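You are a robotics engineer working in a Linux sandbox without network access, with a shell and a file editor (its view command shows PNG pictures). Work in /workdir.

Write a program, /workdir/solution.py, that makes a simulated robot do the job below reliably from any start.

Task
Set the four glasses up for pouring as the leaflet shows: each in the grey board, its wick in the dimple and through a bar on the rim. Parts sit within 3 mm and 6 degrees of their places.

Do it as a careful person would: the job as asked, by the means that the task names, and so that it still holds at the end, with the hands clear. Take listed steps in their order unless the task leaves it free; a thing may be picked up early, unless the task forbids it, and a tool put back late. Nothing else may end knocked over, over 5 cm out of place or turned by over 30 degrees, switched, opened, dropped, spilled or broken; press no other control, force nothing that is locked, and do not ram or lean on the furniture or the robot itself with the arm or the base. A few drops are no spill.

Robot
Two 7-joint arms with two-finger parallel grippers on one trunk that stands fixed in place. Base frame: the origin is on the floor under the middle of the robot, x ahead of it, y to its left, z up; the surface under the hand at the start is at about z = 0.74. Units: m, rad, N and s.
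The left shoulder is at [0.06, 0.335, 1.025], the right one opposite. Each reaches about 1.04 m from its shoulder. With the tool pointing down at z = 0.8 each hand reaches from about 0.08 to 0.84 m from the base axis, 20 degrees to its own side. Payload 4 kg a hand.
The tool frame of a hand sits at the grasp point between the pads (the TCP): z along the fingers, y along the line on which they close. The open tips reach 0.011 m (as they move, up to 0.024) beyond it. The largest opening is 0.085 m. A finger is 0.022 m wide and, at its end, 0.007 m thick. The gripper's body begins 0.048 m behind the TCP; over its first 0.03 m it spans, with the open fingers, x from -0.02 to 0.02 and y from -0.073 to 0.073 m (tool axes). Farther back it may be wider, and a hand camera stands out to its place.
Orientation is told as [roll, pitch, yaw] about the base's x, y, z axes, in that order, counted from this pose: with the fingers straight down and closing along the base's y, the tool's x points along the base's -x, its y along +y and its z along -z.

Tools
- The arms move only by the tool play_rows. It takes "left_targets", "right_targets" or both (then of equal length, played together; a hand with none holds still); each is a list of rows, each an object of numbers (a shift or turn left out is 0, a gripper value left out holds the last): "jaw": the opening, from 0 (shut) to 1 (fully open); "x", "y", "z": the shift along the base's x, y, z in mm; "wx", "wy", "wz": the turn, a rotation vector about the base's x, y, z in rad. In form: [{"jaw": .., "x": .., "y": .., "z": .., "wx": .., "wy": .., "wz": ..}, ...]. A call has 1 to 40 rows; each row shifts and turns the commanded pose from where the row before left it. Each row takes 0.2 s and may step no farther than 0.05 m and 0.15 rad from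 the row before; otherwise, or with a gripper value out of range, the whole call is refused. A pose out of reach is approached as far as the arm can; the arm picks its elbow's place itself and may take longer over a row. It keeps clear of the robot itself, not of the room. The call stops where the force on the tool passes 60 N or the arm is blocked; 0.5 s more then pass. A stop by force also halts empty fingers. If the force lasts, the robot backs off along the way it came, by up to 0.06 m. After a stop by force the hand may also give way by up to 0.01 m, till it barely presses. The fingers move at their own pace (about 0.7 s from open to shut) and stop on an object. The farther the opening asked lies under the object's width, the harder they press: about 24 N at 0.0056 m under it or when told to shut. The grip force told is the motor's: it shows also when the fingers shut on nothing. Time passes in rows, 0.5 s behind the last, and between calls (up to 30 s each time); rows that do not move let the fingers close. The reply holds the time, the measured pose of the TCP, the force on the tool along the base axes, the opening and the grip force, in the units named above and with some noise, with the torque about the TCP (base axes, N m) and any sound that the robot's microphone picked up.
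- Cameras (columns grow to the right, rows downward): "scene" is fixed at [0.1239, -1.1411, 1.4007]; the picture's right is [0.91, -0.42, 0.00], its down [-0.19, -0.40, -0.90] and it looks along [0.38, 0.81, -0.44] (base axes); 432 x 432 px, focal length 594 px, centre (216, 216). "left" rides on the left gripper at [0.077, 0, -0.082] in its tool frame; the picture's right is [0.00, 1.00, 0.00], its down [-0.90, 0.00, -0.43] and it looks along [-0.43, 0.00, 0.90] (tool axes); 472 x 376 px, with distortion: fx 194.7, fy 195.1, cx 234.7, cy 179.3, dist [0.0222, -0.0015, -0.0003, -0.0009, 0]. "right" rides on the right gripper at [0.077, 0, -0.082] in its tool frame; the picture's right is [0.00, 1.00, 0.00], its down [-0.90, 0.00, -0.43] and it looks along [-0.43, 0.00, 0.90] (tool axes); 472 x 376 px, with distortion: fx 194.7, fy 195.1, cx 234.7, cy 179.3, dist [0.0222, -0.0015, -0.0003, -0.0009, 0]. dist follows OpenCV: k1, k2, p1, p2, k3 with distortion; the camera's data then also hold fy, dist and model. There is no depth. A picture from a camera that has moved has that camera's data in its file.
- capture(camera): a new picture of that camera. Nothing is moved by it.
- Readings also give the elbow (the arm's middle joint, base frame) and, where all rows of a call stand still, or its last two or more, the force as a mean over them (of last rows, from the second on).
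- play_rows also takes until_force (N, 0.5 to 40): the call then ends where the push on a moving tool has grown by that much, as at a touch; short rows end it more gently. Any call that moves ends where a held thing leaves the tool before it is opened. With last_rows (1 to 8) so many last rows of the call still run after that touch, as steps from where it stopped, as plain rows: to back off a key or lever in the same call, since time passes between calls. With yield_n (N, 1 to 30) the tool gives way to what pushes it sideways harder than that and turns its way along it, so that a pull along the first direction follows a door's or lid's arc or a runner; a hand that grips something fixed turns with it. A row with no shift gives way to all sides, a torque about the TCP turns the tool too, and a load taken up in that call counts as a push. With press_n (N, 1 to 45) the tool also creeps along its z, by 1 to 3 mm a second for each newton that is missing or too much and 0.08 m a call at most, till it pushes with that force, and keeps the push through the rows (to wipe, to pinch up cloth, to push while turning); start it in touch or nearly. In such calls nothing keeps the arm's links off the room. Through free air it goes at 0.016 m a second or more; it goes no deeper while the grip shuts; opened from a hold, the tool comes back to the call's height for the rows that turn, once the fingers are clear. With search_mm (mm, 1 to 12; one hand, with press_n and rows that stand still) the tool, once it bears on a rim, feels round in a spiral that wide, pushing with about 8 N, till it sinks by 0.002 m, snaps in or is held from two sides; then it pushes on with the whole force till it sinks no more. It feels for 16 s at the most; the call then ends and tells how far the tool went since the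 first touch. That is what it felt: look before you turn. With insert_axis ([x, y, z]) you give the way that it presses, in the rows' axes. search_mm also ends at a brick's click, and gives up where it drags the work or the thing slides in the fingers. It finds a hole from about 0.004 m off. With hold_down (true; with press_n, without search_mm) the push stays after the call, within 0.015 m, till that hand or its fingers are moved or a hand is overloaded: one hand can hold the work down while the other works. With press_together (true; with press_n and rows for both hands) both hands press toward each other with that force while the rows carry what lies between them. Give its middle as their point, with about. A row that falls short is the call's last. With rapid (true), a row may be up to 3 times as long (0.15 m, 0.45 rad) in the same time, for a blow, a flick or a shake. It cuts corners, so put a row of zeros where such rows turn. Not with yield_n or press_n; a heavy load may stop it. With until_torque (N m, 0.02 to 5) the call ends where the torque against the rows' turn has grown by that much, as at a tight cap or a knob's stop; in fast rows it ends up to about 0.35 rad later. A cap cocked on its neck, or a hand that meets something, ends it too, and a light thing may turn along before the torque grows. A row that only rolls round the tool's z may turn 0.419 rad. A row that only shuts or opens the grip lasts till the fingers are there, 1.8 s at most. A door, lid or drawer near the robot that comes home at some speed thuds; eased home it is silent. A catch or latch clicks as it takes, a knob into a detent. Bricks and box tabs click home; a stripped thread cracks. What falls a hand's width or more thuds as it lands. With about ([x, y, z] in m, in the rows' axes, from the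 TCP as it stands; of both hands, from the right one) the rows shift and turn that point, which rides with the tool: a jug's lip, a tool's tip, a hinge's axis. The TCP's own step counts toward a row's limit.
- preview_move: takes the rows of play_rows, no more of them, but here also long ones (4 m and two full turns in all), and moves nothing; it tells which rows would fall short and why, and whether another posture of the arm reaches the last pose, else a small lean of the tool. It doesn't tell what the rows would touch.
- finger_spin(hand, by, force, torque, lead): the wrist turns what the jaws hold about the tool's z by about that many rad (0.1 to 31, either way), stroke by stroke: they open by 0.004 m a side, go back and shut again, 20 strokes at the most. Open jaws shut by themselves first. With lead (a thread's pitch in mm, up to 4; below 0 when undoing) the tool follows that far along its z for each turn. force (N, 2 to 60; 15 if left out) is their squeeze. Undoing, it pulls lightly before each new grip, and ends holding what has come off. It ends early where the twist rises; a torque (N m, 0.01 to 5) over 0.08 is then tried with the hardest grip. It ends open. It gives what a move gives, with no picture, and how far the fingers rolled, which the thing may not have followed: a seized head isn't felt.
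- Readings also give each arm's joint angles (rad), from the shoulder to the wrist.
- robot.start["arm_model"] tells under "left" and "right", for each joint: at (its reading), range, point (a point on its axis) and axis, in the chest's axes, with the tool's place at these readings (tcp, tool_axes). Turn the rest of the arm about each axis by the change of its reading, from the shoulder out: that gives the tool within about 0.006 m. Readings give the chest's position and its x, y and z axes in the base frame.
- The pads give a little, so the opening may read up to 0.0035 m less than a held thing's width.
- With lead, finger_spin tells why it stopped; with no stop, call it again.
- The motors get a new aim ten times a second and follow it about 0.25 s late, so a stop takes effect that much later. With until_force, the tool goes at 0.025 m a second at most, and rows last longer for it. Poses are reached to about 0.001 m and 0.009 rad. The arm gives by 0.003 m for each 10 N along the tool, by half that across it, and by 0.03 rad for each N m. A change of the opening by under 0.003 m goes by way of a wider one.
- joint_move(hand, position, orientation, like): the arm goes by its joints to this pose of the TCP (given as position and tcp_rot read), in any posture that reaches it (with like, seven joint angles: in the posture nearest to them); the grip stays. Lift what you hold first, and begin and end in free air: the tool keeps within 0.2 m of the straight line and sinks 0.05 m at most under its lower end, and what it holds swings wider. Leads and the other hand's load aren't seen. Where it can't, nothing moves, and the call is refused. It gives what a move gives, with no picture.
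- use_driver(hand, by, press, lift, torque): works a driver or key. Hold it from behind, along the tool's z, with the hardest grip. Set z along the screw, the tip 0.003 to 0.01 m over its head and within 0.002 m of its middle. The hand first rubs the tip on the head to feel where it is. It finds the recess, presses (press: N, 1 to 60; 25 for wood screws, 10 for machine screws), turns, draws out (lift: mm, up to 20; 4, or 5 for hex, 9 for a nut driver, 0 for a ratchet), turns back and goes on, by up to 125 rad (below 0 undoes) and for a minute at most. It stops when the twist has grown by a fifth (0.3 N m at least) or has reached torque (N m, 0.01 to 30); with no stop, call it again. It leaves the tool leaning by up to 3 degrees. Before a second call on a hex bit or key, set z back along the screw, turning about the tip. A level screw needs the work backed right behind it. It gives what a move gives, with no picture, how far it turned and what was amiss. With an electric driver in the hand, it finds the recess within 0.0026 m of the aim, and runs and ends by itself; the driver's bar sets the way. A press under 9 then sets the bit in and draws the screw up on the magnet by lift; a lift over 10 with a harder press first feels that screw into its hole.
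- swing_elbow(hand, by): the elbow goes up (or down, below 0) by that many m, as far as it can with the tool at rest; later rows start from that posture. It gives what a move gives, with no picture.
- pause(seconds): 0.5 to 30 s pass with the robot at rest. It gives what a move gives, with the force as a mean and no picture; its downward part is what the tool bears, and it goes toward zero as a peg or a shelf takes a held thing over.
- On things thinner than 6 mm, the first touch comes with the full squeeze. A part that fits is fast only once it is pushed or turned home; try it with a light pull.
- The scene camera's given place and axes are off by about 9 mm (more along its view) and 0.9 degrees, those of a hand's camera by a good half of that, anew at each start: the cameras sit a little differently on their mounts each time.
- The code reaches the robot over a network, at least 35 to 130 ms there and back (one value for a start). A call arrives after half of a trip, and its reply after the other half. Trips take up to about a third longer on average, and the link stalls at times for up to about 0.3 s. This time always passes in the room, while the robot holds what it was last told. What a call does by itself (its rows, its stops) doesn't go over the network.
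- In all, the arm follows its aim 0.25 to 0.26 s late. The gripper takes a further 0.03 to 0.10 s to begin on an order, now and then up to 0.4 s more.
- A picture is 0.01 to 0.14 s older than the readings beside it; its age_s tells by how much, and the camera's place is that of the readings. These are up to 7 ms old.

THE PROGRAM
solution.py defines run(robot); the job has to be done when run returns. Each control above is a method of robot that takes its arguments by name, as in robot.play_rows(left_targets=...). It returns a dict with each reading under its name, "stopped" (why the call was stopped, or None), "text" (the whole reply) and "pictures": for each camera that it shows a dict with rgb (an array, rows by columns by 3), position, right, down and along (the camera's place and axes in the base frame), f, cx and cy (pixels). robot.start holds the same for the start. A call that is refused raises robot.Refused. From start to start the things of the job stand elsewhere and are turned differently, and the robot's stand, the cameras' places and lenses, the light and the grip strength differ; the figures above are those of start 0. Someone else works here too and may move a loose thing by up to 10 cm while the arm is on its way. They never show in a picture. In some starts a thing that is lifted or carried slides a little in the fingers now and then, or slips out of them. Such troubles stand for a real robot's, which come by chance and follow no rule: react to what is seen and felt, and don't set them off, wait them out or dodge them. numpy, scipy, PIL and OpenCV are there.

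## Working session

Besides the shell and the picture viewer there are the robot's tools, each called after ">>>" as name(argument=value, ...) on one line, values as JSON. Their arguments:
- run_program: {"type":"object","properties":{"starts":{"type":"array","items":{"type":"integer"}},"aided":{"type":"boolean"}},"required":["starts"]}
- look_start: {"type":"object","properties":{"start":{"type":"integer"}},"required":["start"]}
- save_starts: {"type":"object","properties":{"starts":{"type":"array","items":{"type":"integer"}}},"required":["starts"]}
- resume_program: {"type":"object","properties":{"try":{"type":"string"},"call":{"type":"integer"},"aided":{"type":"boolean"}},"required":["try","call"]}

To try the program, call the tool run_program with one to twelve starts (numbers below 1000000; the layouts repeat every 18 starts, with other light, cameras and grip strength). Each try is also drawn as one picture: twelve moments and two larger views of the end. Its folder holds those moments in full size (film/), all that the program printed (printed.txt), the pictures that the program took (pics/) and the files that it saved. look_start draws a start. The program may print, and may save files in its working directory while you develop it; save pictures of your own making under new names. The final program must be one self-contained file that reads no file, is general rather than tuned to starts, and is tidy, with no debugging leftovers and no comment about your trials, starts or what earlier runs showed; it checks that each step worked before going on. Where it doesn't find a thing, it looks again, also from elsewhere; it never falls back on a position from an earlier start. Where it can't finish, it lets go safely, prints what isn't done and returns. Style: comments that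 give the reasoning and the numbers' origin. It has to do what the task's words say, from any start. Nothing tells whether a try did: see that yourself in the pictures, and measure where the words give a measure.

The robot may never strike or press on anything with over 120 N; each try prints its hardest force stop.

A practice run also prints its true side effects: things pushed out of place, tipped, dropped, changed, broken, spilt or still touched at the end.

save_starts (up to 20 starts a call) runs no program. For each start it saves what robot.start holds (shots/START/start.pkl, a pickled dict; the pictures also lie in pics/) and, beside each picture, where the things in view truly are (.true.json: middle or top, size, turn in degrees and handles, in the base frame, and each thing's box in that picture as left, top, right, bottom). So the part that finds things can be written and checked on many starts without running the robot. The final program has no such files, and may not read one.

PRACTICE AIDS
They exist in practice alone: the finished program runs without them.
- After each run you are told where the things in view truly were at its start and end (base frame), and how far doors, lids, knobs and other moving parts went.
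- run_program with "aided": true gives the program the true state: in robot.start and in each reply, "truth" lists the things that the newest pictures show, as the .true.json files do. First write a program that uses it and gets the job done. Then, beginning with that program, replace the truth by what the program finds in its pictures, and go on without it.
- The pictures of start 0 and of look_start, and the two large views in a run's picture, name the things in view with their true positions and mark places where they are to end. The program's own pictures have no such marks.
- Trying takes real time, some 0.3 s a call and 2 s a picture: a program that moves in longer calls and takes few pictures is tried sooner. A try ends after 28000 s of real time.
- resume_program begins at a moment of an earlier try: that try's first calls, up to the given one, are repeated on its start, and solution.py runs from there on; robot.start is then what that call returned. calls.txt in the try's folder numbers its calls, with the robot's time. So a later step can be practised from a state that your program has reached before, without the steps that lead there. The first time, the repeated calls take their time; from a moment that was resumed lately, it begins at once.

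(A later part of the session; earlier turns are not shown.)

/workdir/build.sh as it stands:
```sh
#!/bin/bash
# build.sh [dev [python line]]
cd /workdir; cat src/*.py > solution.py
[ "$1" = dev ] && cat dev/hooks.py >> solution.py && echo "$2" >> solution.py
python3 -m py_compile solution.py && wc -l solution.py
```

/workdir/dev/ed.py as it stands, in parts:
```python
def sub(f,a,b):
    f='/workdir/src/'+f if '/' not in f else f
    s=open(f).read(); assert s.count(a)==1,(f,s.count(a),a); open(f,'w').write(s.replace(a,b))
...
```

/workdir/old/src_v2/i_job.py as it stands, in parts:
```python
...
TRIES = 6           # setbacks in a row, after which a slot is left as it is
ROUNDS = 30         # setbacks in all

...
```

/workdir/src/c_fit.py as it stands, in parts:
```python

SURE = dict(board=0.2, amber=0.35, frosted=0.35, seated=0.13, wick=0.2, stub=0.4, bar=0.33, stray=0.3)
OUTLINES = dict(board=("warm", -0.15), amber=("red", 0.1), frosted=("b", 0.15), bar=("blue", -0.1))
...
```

```bash
cd /workdir && cat src/g_plan.py src/h_hand.py
```

```text
# ------------------------------------------------------------------------------ grasps and ways

class Grasp:
    """The tool's pose in a part's frame, the part's width there, and the opening to come with."""

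    def __init__(self, point, pad, azimuth, lean, width, opening):
        """The grasp puts the point pad of the tool frame on the part's point."""
        R = attitude(azimuth * DEG, lean * DEG)
        self.tool, self.width, self.opening = Pose(np.array(point) - R @ pad, R), width, opening


def grasps(kind):
    """Ways to hold an upright part so that the camera sees it and it can be put in its place."""
    if kind in ORDER:
        # Deep enough to bear a slide, with the tips clear of the board. A strong lean adds reach.
        return [Grasp([0, 0, 0.039], [0, 0, 0.008], azimuth, lean, GLASS[0], 0.075)
                for azimuth in range(0, 360, 15) for lean in (15, 25, 35, 45, 55, 65)]
    if kind == "wick":
        # The tips stay above the glass's rim. With more lean, the fingers would hide the tab.
        return [Grasp([0, 0, 0.081], [0.004, 0, 0.012], azimuth, 15, WICK[0], 0.03) for azimuth in range(0, 360, 15)]
    found = []
    for azimuth, lean in itertools.product((0, 90, 180, 270), (15, 25, 35)):
        # By its sides, the tips must stay above the rim; by its ends they pass outside the glass.
        width, behind, height = (BAR[0], 0.006, 0.004) if azimuth % 180 else (BAR[1], 0.009, 0.0075)
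        corner = turn(UP * azimuth * DEG) @ [-behind, 0, height]
        found.append(Grasp(corner, [-0.011, 0, fingertip(width)], azimuth, lean, width, width + 0.016))
    return found


def stray_grasps(kind):
    """Ways to hold a part that lies anyhow. A quarter turn about the closing line rights it or brings that nearer."""
    if kind in ORDER:
        return [Grasp([0, 0, height], [0, 0, 0.008], azimuth, lean, GLASS[0], 0.07)
                for height in (0.035, 0.047) for azimuth in range(0, 360, 30) for lean in range(-180, 180, 15)]
    if kind == "wick":
        # Near the tab, a lying wick's stem is 5 mm over the table; the tips' corner passes 3.3 mm beyond its axis.
        leans = np.arange(-135, 136, 15)
        corners = (0.0033 - 0.011 * abs(np.cos(leans * DEG))) / np.maximum(abs(np.sin(leans * DEG)), 0.5)
        return [Grasp([0, 0, height], [0, 0, fingertip(0) - beyond], azimuth, lean, WICK[0], 0.022)
                for height in (0.035, 0.05, 0.065, 0.08) for azimuth in (0, 180)
                for lean, beyond in zip(leans, corners) if abs(lean) >= 45] + [
                Grasp([0, 0, 0.08], [0, 0, 0.016], azimuth, lean, WICK[0], 0.022)
                for azimuth in range(0, 360, 30) for lean in range(-45, 46, 15)]
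    # With the bar's middle 2.5 mm beyond the tips, these clear the table at a lean of 45 degrees either way.
    ends = [Grasp([0, 0, BAR[2] / 2], [0, 0, fingertip(BAR[0]) + 0.0025], azimuth, lean, BAR[0], FULL_GAP)
            for azimuth in (90, 270) for lean in range(-180, 180, 15)]
    sides = [Grasp([along, 0, 0.0105], [0, 0, fingertip(BAR[1]) - 0.001], azimuth, lean, BAR[1], 0.03)
             for along in (0, -0.025, 0.025) for azimuth in (0, 180) for lean in range(-180, 180, 15)]
    return ends + sides


def righting_goals(thing, spots):
    """Sets of goals for a stray part, best first: upright; else lying so that the next grasp can right it.

    That is on its side with its top toward the robot. Failing that, it is moved as it lies, and then falls flat.
    """
    spins = (90, 270) if thing.kind == "bar" else (0, 180)
    upright = [pose.R for pose in all_round(Pose())]
    tipped = [[turn(UP * yaw * DEG) @ turn(-Y * tip * DEG) @ turn(UP * spin * DEG) for yaw in (-30, 0, 30) for spin in spins]
              for tip in (90, 180)]
    for turns in (upright, tipped[0], tipped[1] * (thing.kind == "bar"), [R @ thing.pose.R for R in upright]):
        yield [grounded(thing.kind, spot, R) for spot in spots for R in turns]


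def strain(tool, opening, relief):
    """How awkward a pose of the hand is; infinite where it is out of reach or would touch something.

    A millimetre less of clearance counts like 5 degrees of lean or 33 degrees of azimuth.
    """
    azimuth, lean, roll = angles(tool.R) / DEG
    if not (FOLDED < stretch(tool.shifted(UP * 0.06)) < REACH and -100 < azimuth < 200 and abs(roll) < 30 and abs(lean) < 66):
        return np.inf
    points = tool(hand_points(opening))
    for margin in (0.018, 0.012, 0.008, 0.004):
        if relief.lift(points, margin) < -0.001:
            return (0.018 - margin) * 1000 + 0.03 * abs(azimuth) + 0.2 * abs(lean - 15) + 0.2 * abs(roll)
    return np.inf


def easiest_goal(grasp, goals, relief, origin):
    """Cost and goal. 10 cm more of carrying count like 3 mm less of clearance."""
    options = [(strain(goal @ grasp.tool, grasp.opening, relief) + 30 * norm(goal.p - origin), goal) for goal in goals]
    return min(options, key=lambda option: option[0], default=(np.inf, None))


def plan(thing, choices, goals, relief):
    """The cost of the easiest way to take a part to one of the goals, with its grasp and that goal."""
    options = [(strain(thing.pose @ grasp.tool, grasp.opening, relief), grasp) for grasp in choices]
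    best = (np.inf, None, None)
    for cost, grasp in sorted(options, key=lambda option: option[0]):
        if cost >= best[0]:
            break
        more, goal = easiest_goal(grasp, goals, relief, thing.pose.p)
        if cost + more < best[0]:
            best = (cost + more, grasp, goal)
    return best


def all_round(pose):
    """The pose, turned about the vertical in steps of 15 degrees."""
    return [Pose(pose.p, turn(UP * yaw * DEG) @ pose.R) for yaw in range(0, 360, 15)]


def arch(way, points, relief, clearance):
    """Lifts a way so that the points pass that far clear of everything, rising and sinking only once."""
    lifts = ndimage.maximum_filter1d([max(0, relief.lift(pose(points), 0.016) + clearance) for pose in way], 3)
    heights = lifts + [pose.p[2] for pose in way]
    heights = np.minimum(np.maximum.accumulate(heights), np.maximum.accumulate(heights[::-1])[::-1])
    return [Pose([*pose.p[:2], height], pose.R) for pose, height in zip(way, heights)]


# ------------------------------------------------------------------------------- handling parts

class Hand:
    """Moves among the things on the bench, and picks up, carries and puts down one part at a time."""

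    def __init__(self, arm, bench):
        self.arm, self.bench = arm, bench
        self.held = self.grasp = self.in_hand = None

    @property
    def foot(self):
        """Where the held part's foot is."""
        return self.arm.tool(self.in_hand.p)

    def travel(self, goal, gap=None):
        """Goes to goal, or to as low above it as is safe.

        A load goes round things rather than over them, so that it would fall little and on nothing.
        """
        arm, start = self.arm, self.arm.tool
        relief, points = Relief(self.bench.things(self.held)), hand_points(round(max(gap or 0, arm.gap), 3))
        detours = [(0.5, 0)]
        if self.held:
            points = np.vstack([points] + [self.in_hand(piece) for piece in pieces(self.held.kind)])
            detours += itertools.product((0.3, 0.8), (-0.12, -0.06, 0.06, 0.12))
        across = np.cross(UP, goal.p - start.p) / (norm((goal.p - start.p)[:2]) + 0.02)
        ways = []
        for share, aside in detours:
            via = between(start, goal, share).shifted(across * aside)
            # A load may slide by almost 3 cm before it leaves the fingers.
            way = arch([start] + course(start, via, 0.015) + course(via, goal, 0.015), points, relief,
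                       0.03 if self.held else 0.02)
            over_table = min(self.bench.room[tuple(cell_of(pose.p))] for pose in way[1:-1]) > 0.03
            if aside == 0 or (over_table and max(map(stretch, way)) < REACH):
                ways.append((np.mean([pose.p[2] for pose in way]) + 0.2 * abs(aside), way))
        way = min(ways, key=lambda entry: entry[0])[1]
        arm.move(*way, gap=gap)
        if norm(arm.tool.p - way[-1].p) > 0.006:
            arm.move(way[-1])
        if norm(arm.tool.p - way[-1].p) > 0.008:
            raise Trouble("the arm fell short of its goal")

    def look_from(self, eye, azimuth=0, lean=25):
        """A picture from that place, or from as near as the arm reaches."""
        R = attitude(azimuth * DEG, lean * DEG)
        tool = Pose(eye - R @ CAMERA, R)
        while not FOLDED < stretch(tool) < REACH - 0.01:
            tool = tool.shifted((SHOULDER - tool(-UP * WRIST)) * [0.01, 0.01, 0] * np.sign(stretch(tool) - FOLDED))
        self.travel(tool)
        return self.arm.look()

    def refind(self, thing):
        """Measures a part anew from where the hand stands, and tells how far it has moved."""
        spans = flat(0.008 if thing.kind == "wick" else 0.012, 0.2 if thing.kind == "bar" or thing.astray else 0)
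        pose, quality = fit([self.arm.look()], thing.kind, thing.pose, spans, model=stray_probes if thing.astray else probes)
        if quality < SURE["stray" if thing.astray else thing.kind]:
            raise Trouble(f"the {NAMES[thing.kind]} is not where it was")
        before, thing.pose = thing.middle, pose
        return norm(thing.middle - before)

    def pick(self, thing, grasp):
        """Someone may move the part at any time, so it is measured from above and again between the fingers."""
        arm, name = self.arm, NAMES[thing.kind]
        self.travel((thing.pose @ grasp.tool).shifted(UP * 0.06), gap=grasp.opening)
        if self.refind(thing) > 0.004 and self.refind(thing) > 0.0015:
            raise Trouble(f"the {name} is being moved")
        target = thing.pose @ grasp.tool
        arm.move(Pose([*target.p[:2], arm.tool.p[2]], target.R))
        if arm.move(target.shifted(UP * 0.002), touch=5):
            raise Trouble(f"the fingers met something on their way to the {name}")
        if self.refind(thing) > 0.004:
            raise Trouble(f"the {name} is being moved")
        arm.steer(np.zeros(3), (thing.pose @ grasp.tool).p)
        arm.grip(0)
        # The closing fingers centre and square the part between them.
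        planned = grasp.tool.inverse()
        self.held, self.grasp = thing, grasp
        self.in_hand = Pose(arm.tool.inverse()(thing.pose.p) * [1, 0, 1] + planned.p * Y, planned.R)
        self.check_hold()
        # A glass weighs 1 N. What takes much more is caught somewhere, or is something else.
        if arm.shift(UP * 0.025, step=0.008, touch=6 if thing.astray else None):
            self.held = None
            arm.move(target)
            arm.grip(grasp.opening)
            raise Trouble(f"the {name} does not come free")
        self.check_hold()

    def check_hold(self):
        """The pads give, so the opening reads up to 3.5 mm under the part's width."""
        if not max(self.grasp.width - 0.004, 0.0012) < self.arm.gap < self.grasp.width + 0.003:
            raise Trouble(f"the {NAMES[self.held.kind]} is not held as it should be")

    def look_at_load(self, limit):
        """Measures how the held part lies in the fingers; more than limit of sliding calls for a new grip."""
        self.check_hold()
        view, kind = self.arm.look(), self.held.kind
        expected = view.tool @ self.in_hand
        if kind in ORDER:
            pose, quality = fit([view], kind, expected.shifted(-UP * 0.006), [0.005, 0.001, 0.012, 0, 0, 0], held=True)
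        elif kind == "wick":
            # Tab and bar are too small to tell their distance, so a slide downward shows as a shift across.
            pose, quality = fit([view], kind, expected, [0.006, 0.003, 0, 0, 0, 0], held=True)
        else:
            pose, quality = fit([view], kind, expected, [0.006, 0, 0, 0, 0, 0], held=True, model=outline_probes)
        if quality < SURE[kind]:
            raise Trouble(f"the {NAMES[kind]} has shifted in the fingers")
        if kind != "bar":       # a bar was measured better while it lay on the table
            self.in_hand = view.tool.inverse() @ pose
        if norm(pose.p - expected.p) > limit:
            raise Trouble(f"the {NAMES[kind]} has slid in the fingers")
        return view

    def carry(self, pose):
        self.travel(pose @ self.in_hand.inverse())
        self.check_hold()

    def descend(self, foot, force):
        """Brings the held part's foot over that point and down to it, where nothing should be in its way."""
        self.arm.steer(self.in_hand.p, np.r_[foot[:2], self.foot[2]])
        if self.arm.shift(foot - self.foot, step=0.004, touch=force):
            raise Trouble(f"the {NAMES[self.held.kind]} met something on its way down")
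        self.arm.steer(self.in_hand.p, foot)

    def touch_down(self, height, force, step):
        """Lowers the held part till it touches, at most to 3 mm under height; tells how far above that it stands."""
        self.arm.shift(UP * (height - 0.003 - self.foot[2]), step=step, touch=force)
        self.check_hold()
        return self.foot[2] - height

    def release(self):
        """Opens by 4 mm a side, which fits between neighbours, and rises clear."""
        self.held.pose = self.arm.tool @ self.in_hand
        self.arm.grip(min(self.grasp.width + 0.008, FULL_GAP))
        self.held = None
        self.arm.shift(UP * 0.055)

    def put_on_table(self, goal):
        """Lowers the load till it touches, wherever it may have slid to in the fingers."""
        thing = self.held
        self.travel(goal @ self.in_hand.inverse())
        self.arm.shift(UP * (TABLE - self.arm.tool.p[2]), step=0.002, touch=2.5)
        self.release()
        thing.pose = goal

    def let_go(self):
        """Frees the hand after trouble: a part that is still held goes to the nearest free spot of the table."""
        if self.held:
            self.arm.rest()     # fingers that have lost their load need this long to shut
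        if self.held and self.arm.gap > 0.0012:
            lie = Pose(R=(self.arm.tool @ self.in_hand).R)
            height = -lie(np.vstack(pieces(self.held.kind)))[:, 2].min()
            goals = [goal for spot in self.bench.free_spots(self.held, self.foot)[:20]
                     for goal in all_round(lie.shifted(spot + UP * height))]
            cost, goal = easiest_goal(self.grasp, goals, Relief(self.bench.things(self.held)), self.foot)
            try:
                if cost < np.inf:
                    self.put_on_table(goal)
            except Trouble as trouble:
                print("Setback:", trouble)
        if self.held and self.arm.gap > 0.0012:
            self.arm.shift(UP * (TABLE - self.arm.tool.p[2]), step=0.003, touch=3)
            self.release()
        self.held = None
```

```bash
cd /workdir && cat src/i_job.py; cat dev/st.sh dev/lg.sh dev/ed.py; ls dev runs
```

```text
# -------------------------------------------------------------------------------------- the job

# Hand places from which the camera sees the whole table, each part from two places or more.
SURVEY = ((0.46, -0.45), (0.46, -0.19), (0.46, 0.07), (0.68, 0.06), (0.68, -0.19), (0.68, -0.45))
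# Azimuth, lean, place along the board and height over the table. Turning the hand about
# tells a fault of the camera's seat from a fault of the board's place.
CALIBRATION = ((0, 20, 0, 0.24), (-60, 10, 0.06, 0.27), (0, 5, -0.04, 0.25), (80, 10, 0, 0.26),
               (120, -5, 0.04, 0.27), (40, 25, -0.05, 0.25))
AROUND = ((-0.11, 0), (-0.02, 0.12), (0.09, 0), (-0.02, -0.12))      # camera places round a suspect
WORK_PLACE = np.array([0.55, -0.3, TABLE])      # where the hand can lean far to all sides
TRIES = 6           # setbacks in a row, after which a slot is left as it is
ROUNDS = 7         # setbacks in all


class Job:
    def __init__(self, robot):
        self.arm, self.bench = Arm(robot), Bench()
        self.hand = Hand(self.arm, self.bench)
        self.refused, self.calibrated = robot.Refused, False

    def survey(self, count):
        """Looks the whole table over, each time from slightly other places."""
        arm, bench = self.arm, self.bench
        arm.go_home()
        offset = turn(UP * 2.4 * count) @ X * 0.025 * (count > 0)
        views = []
        for place in SURVEY:
            arm.move(Pose(np.r_[place, HOME.p[2]] + offset, HOME.R), gap=FULL_GAP)
            views.append(arm.look())
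        if not self.calibrated:
            self.calibrate_camera(views)
        bench.find_fixtures(views)
        bench.measure_board(views, 0.01)
        if count:
            self.inspect(*bench.slots)
        bench.find_upright(views)
        for kind in ("amber", "frosted", "bar", "wick"):        # the large first, as they would mislead about the small
            self.find_strays(kind, views)

    def find_strays(self, kind, views):
        """Takes a close look, from four sides, at each place where a missing part may be."""
        bench, dismissed = self.bench, []
        while bench.missing(kind) and len(dismissed) < 3:
            guesses = bench.hunches(views, kind, dismissed)
            if not guesses:
                return
            suspect = Thing(kind, guesses[0])
            close = [self.hand.look_from(np.r_[suspect.middle[:2] + offset, 0.995]) for offset in AROUND]
            pose, quality = fit_stray(close, kind, bench.hunches(close, kind, dismissed, suspect.middle) + guesses)
            if quality > SURE["stray"]:
                bench.add_stray(kind, pose, close)
            else:
                dismissed.append(suspect)

    def right_strays(self):
        """Stands fallen parts up on the table, the upper ones first. One that cannot be gripped yet is left for later."""
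        bench = self.bench
        for thing in sorted(bench.loose, key=lambda thing: -thing.middle[2]):
            for _ in range(4 * thing.astray):       # at worst: turned round, laid on its side, stood up
                # Where it lies, no grasp may be able to right it, so it always goes somewhere else.
                spots = [spot for spot in bench.free_spots(thing, WORK_PLACE) if norm(spot - thing.middle) > 0.06][:40:5]
                relief = Relief(bench.things(thing))
                plans = (plan(thing, stray_grasps(thing.kind), goals, relief) for goals in righting_goals(thing, spots))
                _, grasp, goal = next((entry for entry in plans if entry[0] < np.inf), (np.inf, None, None))
                if not grasp:
                    break
                self.hand.pick(thing, grasp)
                self.hand.put_on_table(goal)
                thing.pose = settle(thing.kind, goal)
                thing.astray = thing.pose.tilt > DEG
                if not thing.astray:
                    break

    def calibrate_camera(self, views):
        """The camera sits some 5 mm and half a degree off its given place, far more than the parts allow."""
        arm, bench = self.arm, self.bench
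        arm.table_colour = table_colour(views)
        for view in views:
            view.classify(arm.table_colour)
        bench.find_fixtures(views)
        close = [self.hand.look_from(bench.board.pose([along, 0, height]), azimuth, lean)
                 for azimuth, lean, along, height in CALIBRATION]
        arm.mount = calibrate(views + close, bench.board.pose)
        for view in views:
            view.remount(arm.mount)
        self.calibrated = True

    def inspect(self, *slots):
        """Looks at each slot from both sides, at a slant at which the wick's end stands out beside a bar."""
        for slot in slots:
            eyes = [self.bench.socket(slot).p + [-0.05, side, 0.24] for side in (-0.12, 0.12)]
            eyes.sort(key=lambda eye: norm(eye - self.arm.tool.p))
            self.bench.read_slot(slot, [self.hand.look_from(eye) for eye in eyes])

    def fetch(self, kind, goals, *beside):
        """Picks up the loose part of that kind that is easiest to take to one of the goals; returns that goal."""
        parts = [thing for thing in self.bench.loose if thing.kind == kind and not thing.astray]
        plans = [(*plan(part, grasps(kind), goals, Relief(self.bench.things(part, *beside))), part) for part in parts]
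        cost, grasp, goal, part = min(plans, key=lambda entry: entry[0], default=(np.inf, None, None, None))
        if cost == np.inf:
            raise Trouble(f"no {NAMES[kind]} shows within reach")
        self.hand.pick(part, grasp)
        return goal

    def seat_glass(self, slot):
        hand, bench = self.hand, self.bench
        goal = self.fetch(slot.kind, all_round(bench.socket(slot)))
        # A glass that has slid half out of the fingers may tilt; it can still be seated if a new grip is no better.
        limit = 0.008 if slot.failures < 2 else 0.02
        hand.look_at_load(limit)
        hand.carry(goal)
        bench.measure_board([hand.look_at_load(limit)], 0.006)
        floor = bench.socket(slot).p
        hand.descend(floor + UP * (BOARD[2] - SOCKET_FLOOR + 0.003), 5)
        if hand.touch_down(floor[2], 6, 0.003) > 0.003:
            raise Trouble("the glass does not enter its socket")
        self.leave(slot, "glass")

    def hover(self, slot, goal, height, limit):
        """Brings the load between the slot's glass and its neighbour, where one picture shows load and rim.

        The bright tab also stands out there against the board.
        """
        aside = self.bench.board.pose.R @ X * 0.04 * np.sign(slot.along) - X * 0.014
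        self.hand.carry(goal.shifted(aside + UP * height))
        self.bench.measure_glass(slot, self.hand.look_at_load(limit))

    def stand_wick(self, slot):
        hand, bench = self.hand, self.bench
        self.hover(slot, self.fetch("wick", all_round(bench.dimple(slot))), GLASS[2] + 0.016, 0.002)
        floor = bench.dimple(slot).p
        hand.descend(floor + UP * (DIMPLE_DEPTH + 0.003), 3)
        above = hand.touch_down(floor[2], 2, 0.001)
        # The tab has 0.75 mm of play. If it has landed on the dimple's edge, it drops in as it is slid round.
        for radius in (0.001, 0.002, 0.003):
            if above > DIMPLE_DEPTH * 0.4:
                self.arm.rub(radius, 2.5)
                above = hand.foot[2] - floor[2]
        if above > DIMPLE_DEPTH * 0.4:
            raise Trouble("the tab does not find the dimple")
        self.leave(slot, "wick")

    def lay_bar(self, slot):
        hand, bench = self.hand, self.bench
        seat = bench.bar_seat(slot)
        wick_end = DIMPLE_FLOOR + WICK[2] - GLASS[2]        # over the rim
        goal = self.fetch("bar", [seat, seat @ Pose(R=turn(UP * np.pi))], slot.wick, slot.glass)
        self.hover(slot, goal, wick_end + 0.02, 0.004)
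        seat = bench.bar_seat(slot).p
        # The countersink under the bar catches the wick's end from 3.5 mm off; the feet then go round the rim.
        hand.descend(seat + UP * (wick_end + BAR_FEET + 0.003), 2.5)
        hand.descend(seat + UP * (BAR_FEET + 0.003), 2.5)
        above = hand.touch_down(seat[2], 3, 0.002)
        if above > BAR_FEET / 2:
            raise Trouble("the bar does not settle on the rim")
        # Let go from just above, the bar is centred once more, and the opening tips cannot catch inside the rim.
        self.arm.steer(hand.in_hand.p, seat + UP * (above + 0.0018))
        self.leave(slot, "bar")

    def leave(self, slot, part):
        """Lets the held part go in its slot, and looks whether it sits right."""
        self.bench.loose.remove(self.hand.held)
        setattr(slot, part, self.hand.held)
        self.hand.release()
        self.inspect(slot)
        if part in slot.lacks():
            raise Trouble(f"the {part} does not sit right")

    def fill_slots(self):
        """In the leaflet's order: all glasses, then all wicks, then all bars."""
        for part, step in (("glass", self.seat_glass), ("wick", self.stand_wick), ("bar", self.lay_bar)):
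            for slot in self.bench.slots:
                if slot.lacks()[:1] == [part] and slot.failures < TRIES:
                    try:
                        step(slot)
                    except (Trouble, self.refused):
                        slot.failures += 1
                        raise
                    slot.failures = 0
        self.inspect(*self.bench.slots[::-1])
        if any(slot.lacks() and slot.failures < TRIES for slot in self.bench.slots):
            raise Trouble("a part has left its place")

    def work(self):
        """After any setback the hand is freed and the table is looked at anew, so no stale knowledge is used."""
        for count in range(ROUNDS):
            try:
                self.hand.let_go()
                self.survey(count)
                self.right_strays()
                self.fill_slots()
                break
            except (Trouble, self.refused) as trouble:
                print("Setback:", trouble)
        try:
            self.hand.let_go()
            self.arm.go_home()
        except (Trouble, self.refused) as trouble:
            print("The hand could not withdraw:", trouble)


def run(robot):
    park_left(robot)
    job = Job(robot)
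    job.work()
    undone = [f"socket {number} from the left lacks its {', '.join(slot.lacks())}"
              for number, slot in enumerate(job.bench.slots, 1) if slot.lacks()]
    print("Not done: " + "; ".join(undone) if undone else "All four glasses are set up.")
#!/bin/bash
for r in "$@"; do echo "== $r"; grep -n "^N" /workdir/runs/$r/log.txt | grep "stray\|hunch\|DROP\|PRINT\|put\|plan\|trouble" | grep -v "Not done" | cut -c1-150 | sed 's/  */ /g; s/:N / /; s/\[ /[/g'; done
#!/bin/bash
# lg.sh run pattern before after [nth]
n=$(grep -n "$2" /workdir/runs/$1/log.txt | cut -d: -f1 | sed -n "${5:-1}p")
sed -n "$((n-$3>0?n-$3:1)),$((n+$4))p" /workdir/runs/$1/log.txt | grep -v " pic " | sed -E 's/J=\[[^]]*\]//; s/play_ n=//; s/stopped.*changed/STOP/; s/ +/ /g' | cut -c1-190
def sub(f,a,b):
    f='/workdir/src/'+f if '/' not in f else f
    s=open(f).read(); assert s.count(a)==1,(f,s.count(a),a); open(f,'w').write(s.replace(a,b))
def between(f,a,b,new):
    f='/workdir/src/'+f if '/' not in f else f
    s=open(f).read(); i=s.index(a); j=s.index(b,i) if b else len(s); open(f,'w').write(s[:i]+new+s[j:])
dev:
aid1.py
aid2.py
cam0.py
core1.py
data.py
ed.py
held.py
hooks.py
lg.sh
lib0.py
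lib1.py
play.py
sheet.py
st.sh
stat1.py
t1.py
t2.py
t3.py
tbar.py
tcal.py
tcal2.py
tcmd.py
tfit.py
tg.py
tinv.py
tslot.py
tstem.py
tstray.py
tsurv.py
tw.py
vis1.py
vw.py

runs:
002_start13
003_start4
004_start4
005_start1
006_start1
007_start0
007_start11
007_start13
007_start15
007_start16
007_start6
008_start2
008_start6
009_start10
009_start12
009_start14
009_start17
009_start24
009_start3
009_start5
009_start7
009_start8
009_start9
010_start8
011_start8
012_start12
013_start6
014_start10
014_start12
014_start6
014_start8
015_start10
015_start12
015_start6
015_start8
016_start12
017_start0
017_start1
017_start2
017_start3
018_start4
018_start5
018_start7
019_start7
020_start11
020_start13
020_start9
021_start14
021_start16
```

```bash
cd /workdir && python3 - <<'E'
import sys; sys.path.insert(0,'dev')
from ed import *
sub('i_job.py','ROUNDS = 7         # setbacks in all','ROUNDS = 30         # setbacks in all')
sub('c_fit.py','seated=0.13','seated=0.09')
E
./build.sh; cat dev/tslot.py
```

```text
1364 solution.py
exec(open('dev/data.py').read())
import collections
def pairs(run):
    f=files(run,'inspect'); seen=collections.Counter()
    for a,b in zip(f[::2],f[1::2]):
        ra,rb=raw(a),raw(b); mid=(ra.camera.p+rb.camera.p)/2-[-.05,0,.24]
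        ra.truth=ra.truth+rb.truth
        B=closest(ra,('board',),mid); B=tpose(B); B=Pose([*B.p[:2],TABLE],B.R if B.R[1,0]<0 else B.R@turn(UP*np.pi))
        i=int(np.argmin([norm((B([-s,0,0])-mid)[:2]) for s in SOCKETS])); sock=B@Pose([-SOCKETS[i],0,SOCKET_FLOOR])
        near=lambda k,r:(lambda t:t if t and norm((t['centre']-sock.p)[:2])<r else None)(closest(ra,k,sock.p+UP*.04))
        g,w,bb=near(('amber','frosted'),.02),near(('wick',),.025),near(('bar',),.03)
        key=(i,bool(g),w and w['tilt'],bb and (bb['tilt'],round(wrap(bb['yaw']-B.yaw/DEG-90,180))))
        seen[key]+=1
        if seen[key]<=1: yield [load(a),load(b)],ORDER[i],sock,g,w,bb,key
if __name__=='__main__':
  for run in sys.argv[1:]:
    for vs,kind,sock,g,w,bb,key in pairs(run):
        P,q=fit(vs,kind,sock,flat(.003)); D=Pose(P(UP*DIMPLE_FLOOR))
        W,qw=fit(vs,'wick',D,[0,0,0,.04,.04,0],model=stub_probes)
        seat=Pose(P(UP*.052),sock.R@turn(UP*np.pi/2)); Bp,qb=fit(vs,'bar',seat,flat(.004,.15))
        print(vs[0].name[4:20],kind[0],key,f'g{q:.2f} w{qw:.2f} b{qb:.2f} d{norm(Bp.p-seat.p)*1e3:.1f} y{wrap(Bp.yaw-seat.yaw)/DEG:.1f}', (np.round(np.subtract(bb['centre'],g['centre'])*1e3,1) if bb and g else ''))
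```

>>> run_program(starts=[101,102,103,104])

```text
start 101: the program ran to its end; ended at 945 s after 611 calls; force stops 0; side effects: none; picture: runs/022_start101/film.png
truly, at the start (base frame, m): amber glass middle [0.694, 0.051, 0.769], turned 147.0 degrees; tabbed wick middle [0.555, -0.215, 0.795], turned -87.0 degrees; wick bar middle [0.811, -0.286, 0.747], turned 78.0 degrees; frosted glass middle [0.596, -0.1, 0.769], turned 21.0 degrees; tabbed wick middle [0.557, -0.257, 0.795], turned -87.0 degrees; wick bar middle [0.762, -0.478, 0.747], turned 116.0 degrees; frosted glass middle [0.604, 0.021, 0.769], turned -36.0 degrees; tabbed wick middle [0.559, -0.299, 0.795], turned -87.0 degrees; wick bar middle [0.688, -0.501, 0.747], turned 22.0 degrees; amber glass middle [0.801, 0.057, 0.769], turned -44.0 degrees; tabbed wick middle [0.562, -0.341, 0.795], turned -87.0 degrees; wick bar middle [0.557, -0.542, 0.747], turned -2.0 degrees; wick rest middle [0.558, -0.278, 0.746], turned -87.0 degrees; pouring board middle [0.73, -0.22, 0.752], turned -90.0 degrees
truly, at the end (base frame, m): amber glass middle [0.73, -0.101, 0.781], turned 148.0 degrees; tabbed wick middle [0.731, -0.101, 0.803], turned -42.0 degrees; wick bar middle [0.729, -0.341, 0.811], turned 180.0 degrees; frosted glass middle [0.73, -0.18, 0.781], turned 65.0 degrees; tabbed wick middle [0.73, -0.181, 0.803], turned -43.0 degrees; wick bar middle [0.73, -0.181, 0.811], turned -180.0 degrees; frosted glass middle [0.73, -0.261, 0.781], turned 12.0 degrees; tabbed wick middle [0.73, -0.261, 0.804], turned -40.0 degrees; wick bar middle [0.731, -0.101, 0.811], turned 0.0 degrees; amber glass middle [0.73, -0.341, 0.781], turned -14.0 degrees; tabbed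 wick middle [0.73, -0.34, 0.804], turned -85.0 degrees; wick bar middle [0.729, -0.261, 0.811], turned 0.0 degrees; wick rest middle [0.558, -0.278, 0.746], turned -87.0 degrees; pouring board middle [0.73, -0.22, 0.752], turned -90.0 degrees
Setback: the bar is not where it was
Setback: a glass in the board is not where it was
All four glasses are set up.

start 102: the program ran to its end; ended at 891 s after 541 calls; force stops 0; side effects: none; picture: runs/022_start102/film.png
truly, at the start (base frame, m): amber glass middle [0.514, 0.096, 0.769], turned -79.0 degrees; tabbed wick middle [0.571, -0.103, 0.795], turned -91.0 degrees; wick bar middle [0.528, -0.405, 0.747], turned 50.0 degrees; frosted glass middle [0.526, 0.017, 0.769], turned 141.0 degrees; tabbed wick middle [0.57, -0.145, 0.795], turned -91.0 degrees; wick bar middle [0.616, -0.392, 0.747], turned 134.0 degrees; frosted glass middle [0.681, 0.197, 0.769], turned -111.0 degrees; tabbed wick middle [0.569, -0.187, 0.795], turned -91.0 degrees; wick bar middle [0.778, -0.183, 0.747], turned 116.0 degrees; amber glass middle [0.713, 0.107, 0.769], turned -61.0 degrees; tabbed wick middle [0.569, -0.229, 0.795], turned -91.0 degrees; wick bar middle [0.778, -0.311, 0.747], turned -101.0 degrees; wick rest middle [0.57, -0.166, 0.746], turned -91.0 degrees; gift tray middle [0.652, 0.425, 0.755], turned -90.0 degrees; pouring board middle [0.68, -0.12, 0.752], turned -90.0 degrees
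truly, at the end (base frame, m): amber glass middle [0.679, -0.24, 0.781], turned -34.0 degrees; tabbed wick middle [0.679, 0.0, 0.803], turned -47.0 degrees; wick bar middle [0.679, -0.161, 0.811], turned 0.0 degrees; frosted glass middle [0.68, -0.08, 0.781], turned -129.0 degrees; tabbed wick middle [0.681, -0.08, 0.803], turned -32.0 degrees; wick bar middle [0.68, -0.08, 0.811], turned -180.0 degrees; frosted glass middle [0.679, -0.16, 0.781], turned -83.0 degrees; tabbed wick middle [0.68, -0.161, 0.803], turned -47.0 degrees; wick bar middle [0.68, -0.241, 0.811], turned 0.0 degrees; amber glass middle [0.679, 0.0, 0.781], turned -76.0 degrees; tabbed wick middle [0.679, -0.24, 0.803], turned -92.0 degrees; wick bar middle [0.678, -0.001, 0.811], turned -180.0 degrees; wick rest middle [0.57, -0.166, 0.746], turned -91.0 degrees; pouring board middle [0.68, -0.12, 0.752], turned -90.0 degrees; gift tray middle [0.652, 0.425, 0.755], turned -90.0 degrees
Setback: the bar does not settle on the rim
All four glasses are set up.

start 103: the program ran to its end; ended at 688 s after 429 calls; force stops 0; side effects: none; picture: runs/022_start103/film.png
truly, at the start (base frame, m): amber glass middle [0.787, 0.08, 0.769], turned 84.0 degrees; tabbed wick middle [0.495, -0.152, 0.795], turned -76.0 degrees; wick bar middle [0.743, -0.43, 0.747], turned 101.0 degrees; frosted glass middle [0.458, -0.043, 0.769], turned 87.0 degrees; tabbed wick middle [0.505, -0.192, 0.795], turned -76.0 degrees; wick bar middle [0.489, -0.412, 0.747], turned 137.0 degrees; frosted glass middle [0.653, 0.091, 0.769], turned 84.0 degrees; tabbed wick middle [0.515, -0.233, 0.795], turned -76.0 degrees; wick bar middle [0.476, -0.527, 0.747], turned -98.0 degrees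; amber glass middle [0.552, 0.087, 0.769], turned 161.0 degrees; tabbed wick middle [0.525, -0.274, 0.795], turned -76.0 degrees; wick bar middle [0.581, -0.403, 0.747], turned -113.0 degrees; wick rest middle [0.51, -0.213, 0.746], turned -76.0 degrees; gift tray middle [0.602, 0.375, 0.755], turned -90.0 degrees; pouring board middle [0.63, -0.17, 0.752], turned -90.0 degrees; purple wax rose middle [0.82, 0.33, 0.759], turned -90.0 degrees
truly, at the end (base frame, m): amber glass middle [0.63, -0.291, 0.781], turned 114.0 degrees; tabbed wick middle [0.629, -0.051, 0.803], turned -46.0 degrees; wick bar middle [0.63, -0.21, 0.811], turned 0.0 degrees; frosted glass middle [0.63, -0.13, 0.781], turned 132.0 degrees; tabbed wick middle [0.63, -0.129, 0.804], turned -32.0 degrees; wick bar middle [0.63, -0.128, 0.811], turned 180.0 degrees; frosted glass middle [0.63, -0.211, 0.781], turned 129.0 degrees; tabbed wick middle [0.63, -0.211, 0.803], turned -47.0 degrees; wick bar middle [0.63, -0.29, 0.811], turned -180.0 degrees; amber glass middle [0.629, -0.05, 0.781], turned 162.0 degrees; tabbed wick middle [0.63, -0.291, 0.803], turned -77.0 degrees; wick bar middle [0.629, -0.051, 0.811], turned 180.0 degrees; wick rest middle [0.51, -0.212, 0.746], turned -76.0 degrees; pouring board middle [0.63, -0.17, 0.752], turned -90.0 degrees; gift tray middle [0.602, 0.375, 0.755], turned -90.0 degrees
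All four glasses are set up.

start 104: the program ran to its end; ended at 840 s after 525 calls; force stops 0; side effects: none; picture: runs/022_start104/film.png
truly, at the start (base frame, m): amber glass middle [0.425, -0.038, 0.769], turned 141.0 degrees; tabbed wick middle [0.509, -0.141, 0.795], turned -84.0 degrees; wick bar middle [0.54, -0.391, 0.747], turned -90.0 degrees; frosted glass middle [0.734, 0.095, 0.769], turned 178.0 degrees; tabbed wick middle [0.513, -0.183, 0.795], turned -84.0 degrees; wick bar middle [0.516, -0.508, 0.747], turned 34.0 degrees; frosted glass middle [0.484, 0.073, 0.769], turned -155.0 degrees; tabbed wick middle [0.517, -0.225, 0.795], turned -84.0 degrees; wick bar middle [0.647, -0.392, 0.747], turned 126.0 degrees; amber glass middle [0.537, -0.044, 0.769], turned 80.0 degrees; tabbed wick middle [0.521, -0.266, 0.795], turned -84.0 degrees; wick bar middle [0.747, -0.458, 0.747], turned -8.0 degrees; wick rest middle [0.515, -0.204, 0.746], turned -84.0 degrees; pouring board middle [0.63, -0.17, 0.752], turned -90.0 degrees; gift tray middle [0.602, 0.375, 0.755], turned -90.0 degrees; leaflet middle [0.86, -0.201, 0.873], turned -91.0 degrees
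truly, at the end (base frame, m): amber glass middle [0.631, -0.291, 0.781], turned -173.0 degrees; tabbed wick middle [0.631, -0.051, 0.803], turned -41.0 degrees; wick bar middle [0.629, -0.051, 0.811], turned -180.0 degrees; frosted glass middle [0.63, -0.211, 0.781], turned -137.0 degrees; tabbed wick middle [0.629, -0.13, 0.803], turned -42.0 degrees; wick bar middle [0.629, -0.211, 0.811], turned 0.0 degrees; frosted glass middle [0.629, -0.13, 0.781], turned -112.0 degrees; tabbed wick middle [0.63, -0.211, 0.803], turned -41.0 degrees; wick bar middle [0.629, -0.13, 0.811], turned 0.0 degrees; amber glass middle [0.63, -0.05, 0.781], turned 80.0 degrees; tabbed wick middle [0.631, -0.29, 0.803], turned -82.0 degrees; wick bar middle [0.632, -0.291, 0.811], turned 0.0 degrees; wick rest middle [0.515, -0.205, 0.746], turned -84.0 degrees; pouring board middle [0.63, -0.17, 0.752], turned -90.0 degrees; gift tray middle [0.602, 0.375, 0.755], turned -90.0 degrees; leaflet middle [0.86, -0.201, 0.873], turned -91.0 degrees
Setback: the glass does not enter its socket
All four glasses are set up.
```

```bash
cd /workdir && ls runs/022_start102 && ls runs/022_start102/pics | head -5 && ls runs/022_start102/pics | wc -l && head -20 runs/022_start102/calls.txt | cut -c1-250
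```

```text
calls.txt
film
film.png
pics
printed.txt
solution.py
000_left.json
000_left.png
000_right.json
000_right.png
000_scene.json
208
1 2.6 s play_rows
2 10.1 s play_rows
3 12.0 s play_rows
4 13.1 s pause
5 13.3 s capture
6 16.2 s play_rows
7 17.4 s pause
8 17.5 s capture
9 19.8 s play_rows
10 20.9 s pause
11 21.1 s capture
12 23.9 s play_rows
13 25.0 s pause
14 25.2 s capture
15 28.2 s play_rows
16 29.4 s pause
17 29.5 s capture
18 31.9 s play_rows
19 33.1 s pause
20 33.2 s capture
```

View /workdir/runs/022_start104/film.png

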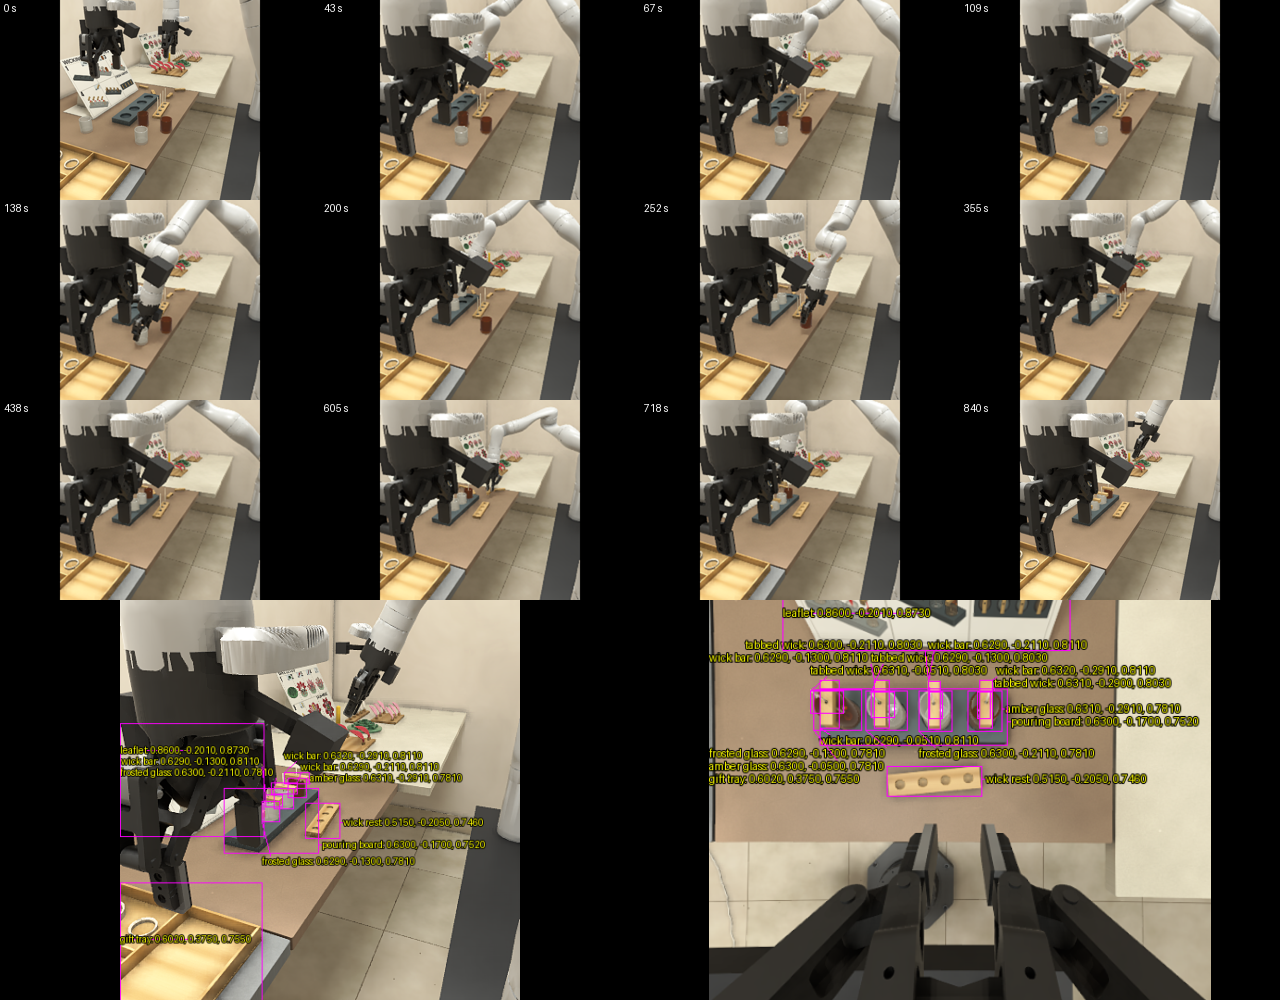

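```bash
cd /workdir && cp solution.py old/fallback_022.py && ./build.sh dev
```

```text
1518 solution.py
```

>>> run_program(starts=[101,102,104], aided=true)

```text
start 101: the program ran to its end; ended at 879 s after 555 calls; force stops 0; side effects: none; picture: runs/023_start101/film.png
truly, at the start (base frame, m): amber glass middle [0.694, 0.051, 0.769], turned 147.0 degrees; tabbed wick middle [0.555, -0.215, 0.795], turned -87.0 degrees; wick bar middle [0.811, -0.286, 0.747], turned 78.0 degrees; frosted glass middle [0.596, -0.1, 0.769], turned 21.0 degrees; tabbed wick middle [0.557, -0.257, 0.795], turned -87.0 degrees; wick bar middle [0.762, -0.478, 0.747], turned 116.0 degrees; frosted glass middle [0.604, 0.021, 0.769], turned -36.0 degrees; tabbed wick middle [0.559, -0.299, 0.795], turned -87.0 degrees; wick bar middle [0.688, -0.501, 0.747], turned 22.0 degrees; amber glass middle [0.801, 0.057, 0.769], turned -44.0 degrees; tabbed wick middle [0.562, -0.341, 0.795], turned -87.0 degrees; wick bar middle [0.557, -0.542, 0.747], turned -2.0 degrees; wick rest middle [0.558, -0.278, 0.746], turned -87.0 degrees; pouring board middle [0.73, -0.22, 0.752], turned -90.0 degrees
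truly, at the end (base frame, m): amber glass middle [0.731, -0.1, 0.781], turned 147.0 degrees; tabbed wick middle [0.731, -0.1, 0.803], turned -42.0 degrees; wick bar middle [0.731, -0.34, 0.811], turned 0.0 degrees; frosted glass middle [0.729, -0.18, 0.781], turned 66.0 degrees; tabbed wick middle [0.73, -0.18, 0.803], turned -42.0 degrees; wick bar middle [0.729, -0.18, 0.811], turned 180.0 degrees; frosted glass middle [0.73, -0.261, 0.781], turned 10.0 degrees; tabbed wick middle [0.73, -0.261, 0.804], turned -41.0 degrees; wick bar middle [0.731, -0.101, 0.811], turned -1.0 degrees; amber glass middle [0.73, -0.339, 0.781], turned -14.0 degrees; tabbed wick middle [0.731, -0.34, 0.803], turned -87.0 degrees; wick bar middle [0.729, -0.261, 0.811], turned 0.0 degrees; wick rest middle [0.558, -0.278, 0.746], turned -87.0 degrees; pouring board middle [0.73, -0.22, 0.752], turned -90.0 degrees
Setback: a glass in the board is not where it was
All four glasses are set up.

start 102: the program ran to its end; ended at 760 s after 464 calls; force stops 0; side effects: none; picture: runs/023_start102/film.png
truly, at the start (base frame, m): amber glass middle [0.514, 0.096, 0.769], turned -79.0 degrees; tabbed wick middle [0.571, -0.103, 0.795], turned -91.0 degrees; wick bar middle [0.528, -0.405, 0.747], turned 50.0 degrees; frosted glass middle [0.526, 0.017, 0.769], turned 141.0 degrees; tabbed wick middle [0.57, -0.145, 0.795], turned -91.0 degrees; wick bar middle [0.616, -0.392, 0.747], turned 134.0 degrees; frosted glass middle [0.681, 0.197, 0.769], turned -111.0 degrees; tabbed wick middle [0.569, -0.187, 0.795], turned -91.0 degrees; wick bar middle [0.778, -0.183, 0.747], turned 116.0 degrees; amber glass middle [0.713, 0.107, 0.769], turned -61.0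 degrees; tabbed wick middle [0.569, -0.229, 0.795], turned -91.0 degrees; wick bar middle [0.778, -0.311, 0.747], turned -101.0 degrees; wick rest middle [0.57, -0.166, 0.746], turned -91.0 degrees; gift tray middle [0.652, 0.425, 0.755], turned -90.0 degrees; pouring board middle [0.68, -0.12, 0.752], turned -90.0 degrees
truly, at the end (base frame, m): amber glass middle [0.681, -0.24, 0.781], turned -34.0 degrees; tabbed wick middle [0.681, -0.001, 0.803], turned -31.0 degrees; wick bar middle [0.68, -0.162, 0.811], turned 0.0 degrees; frosted glass middle [0.68, -0.08, 0.781], turned -129.0 degrees; tabbed wick middle [0.68, -0.08, 0.803], turned -31.0 degrees; wick bar middle [0.679, -0.08, 0.811], turned 180.0 degrees; frosted glass middle [0.68, -0.161, 0.781], turned -81.0 degrees; tabbed wick middle [0.68, -0.161, 0.803], turned -46.0 degrees; wick bar middle [0.681, -0.24, 0.811], turned 0.0 degrees; amber glass middle [0.68, 0.0, 0.781], turned -75.0 degrees; tabbed wick middle [0.681, -0.24, 0.803], turned -91.0 degrees; wick bar middle [0.68, -0.001, 0.811], turned 180.0 degrees; wick rest middle [0.57, -0.166, 0.746], turned -91.0 degrees; pouring board middle [0.68, -0.12, 0.752], turned -90.0 degrees; gift tray middle [0.652, 0.425, 0.755], turned -90.0 degrees
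All four glasses are set up.

start 104: the program ran to its end; ended at 798 s after 488 calls; force stops 0; side effects: none; picture: runs/023_start104/film.png
truly, at the start (base frame, m): amber glass middle [0.425, -0.038, 0.769], turned 141.0 degrees; tabbed wick middle [0.509, -0.141, 0.795], turned -84.0 degrees; wick bar middle [0.54, -0.391, 0.747], turned -90.0 degrees; frosted glass middle [0.734, 0.095, 0.769], turned 178.0 degrees; tabbed wick middle [0.513, -0.183, 0.795], turned -84.0 degrees; wick bar middle [0.516, -0.508, 0.747], turned 34.0 degrees; frosted glass middle [0.484, 0.073, 0.769], turned -155.0 degrees; tabbed wick middle [0.517, -0.225, 0.795], turned -84.0 degrees; wick bar middle [0.647, -0.392, 0.747], turned 126.0 degrees; amber glass middle [0.537, -0.044, 0.769], turned 80.0 degrees; tabbed wick middle [0.521, -0.266, 0.795], turned -84.0 degrees; wick bar middle [0.747, -0.458, 0.747], turned -8.0 degrees; wick rest middle [0.515, -0.204, 0.746], turned -84.0 degrees; pouring board middle [0.63, -0.17, 0.752], turned -90.0 degrees; gift tray middle [0.602, 0.375, 0.755], turned -90.0 degrees; leaflet middle [0.86, -0.201, 0.873], turned -91.0 degrees
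truly, at the end (base frame, m): amber glass middle [0.631, -0.29, 0.781], turned -178.0 degrees; tabbed wick middle [0.631, -0.051, 0.803], turned -41.0 degrees; wick bar middle [0.63, -0.051, 0.811], turned 180.0 degrees; frosted glass middle [0.63, -0.211, 0.781], turned -138.0 degrees; tabbed wick middle [0.63, -0.131, 0.804], turned -41.0 degrees; wick bar middle [0.63, -0.211, 0.811], turned 0.0 degrees; frosted glass middle [0.629, -0.131, 0.781], turned -111.0 degrees; tabbed wick middle [0.631, -0.211, 0.803], turned -41.0 degrees; wick bar middle [0.628, -0.13, 0.811], turned 0.0 degrees; amber glass middle [0.63, -0.051, 0.781], turned 80.0 degrees; tabbed wick middle [0.631, -0.29, 0.803], turned -82.0 degrees; wick bar middle [0.631, -0.29, 0.811], turned 0.0 degrees; wick rest middle [0.515, -0.204, 0.746], turned -84.0 degrees; pouring board middle [0.63, -0.17, 0.752], turned -90.0 degrees; gift tray middle [0.602, 0.375, 0.755], turned -90.0 degrees; leaflet middle [0.86, -0.201, 0.873], turned -91.0 degrees
Setback: stopped in row 3 (right hand): the held thing left the tool; the commanded pose is now the measured one
All four glasses are set up.
```

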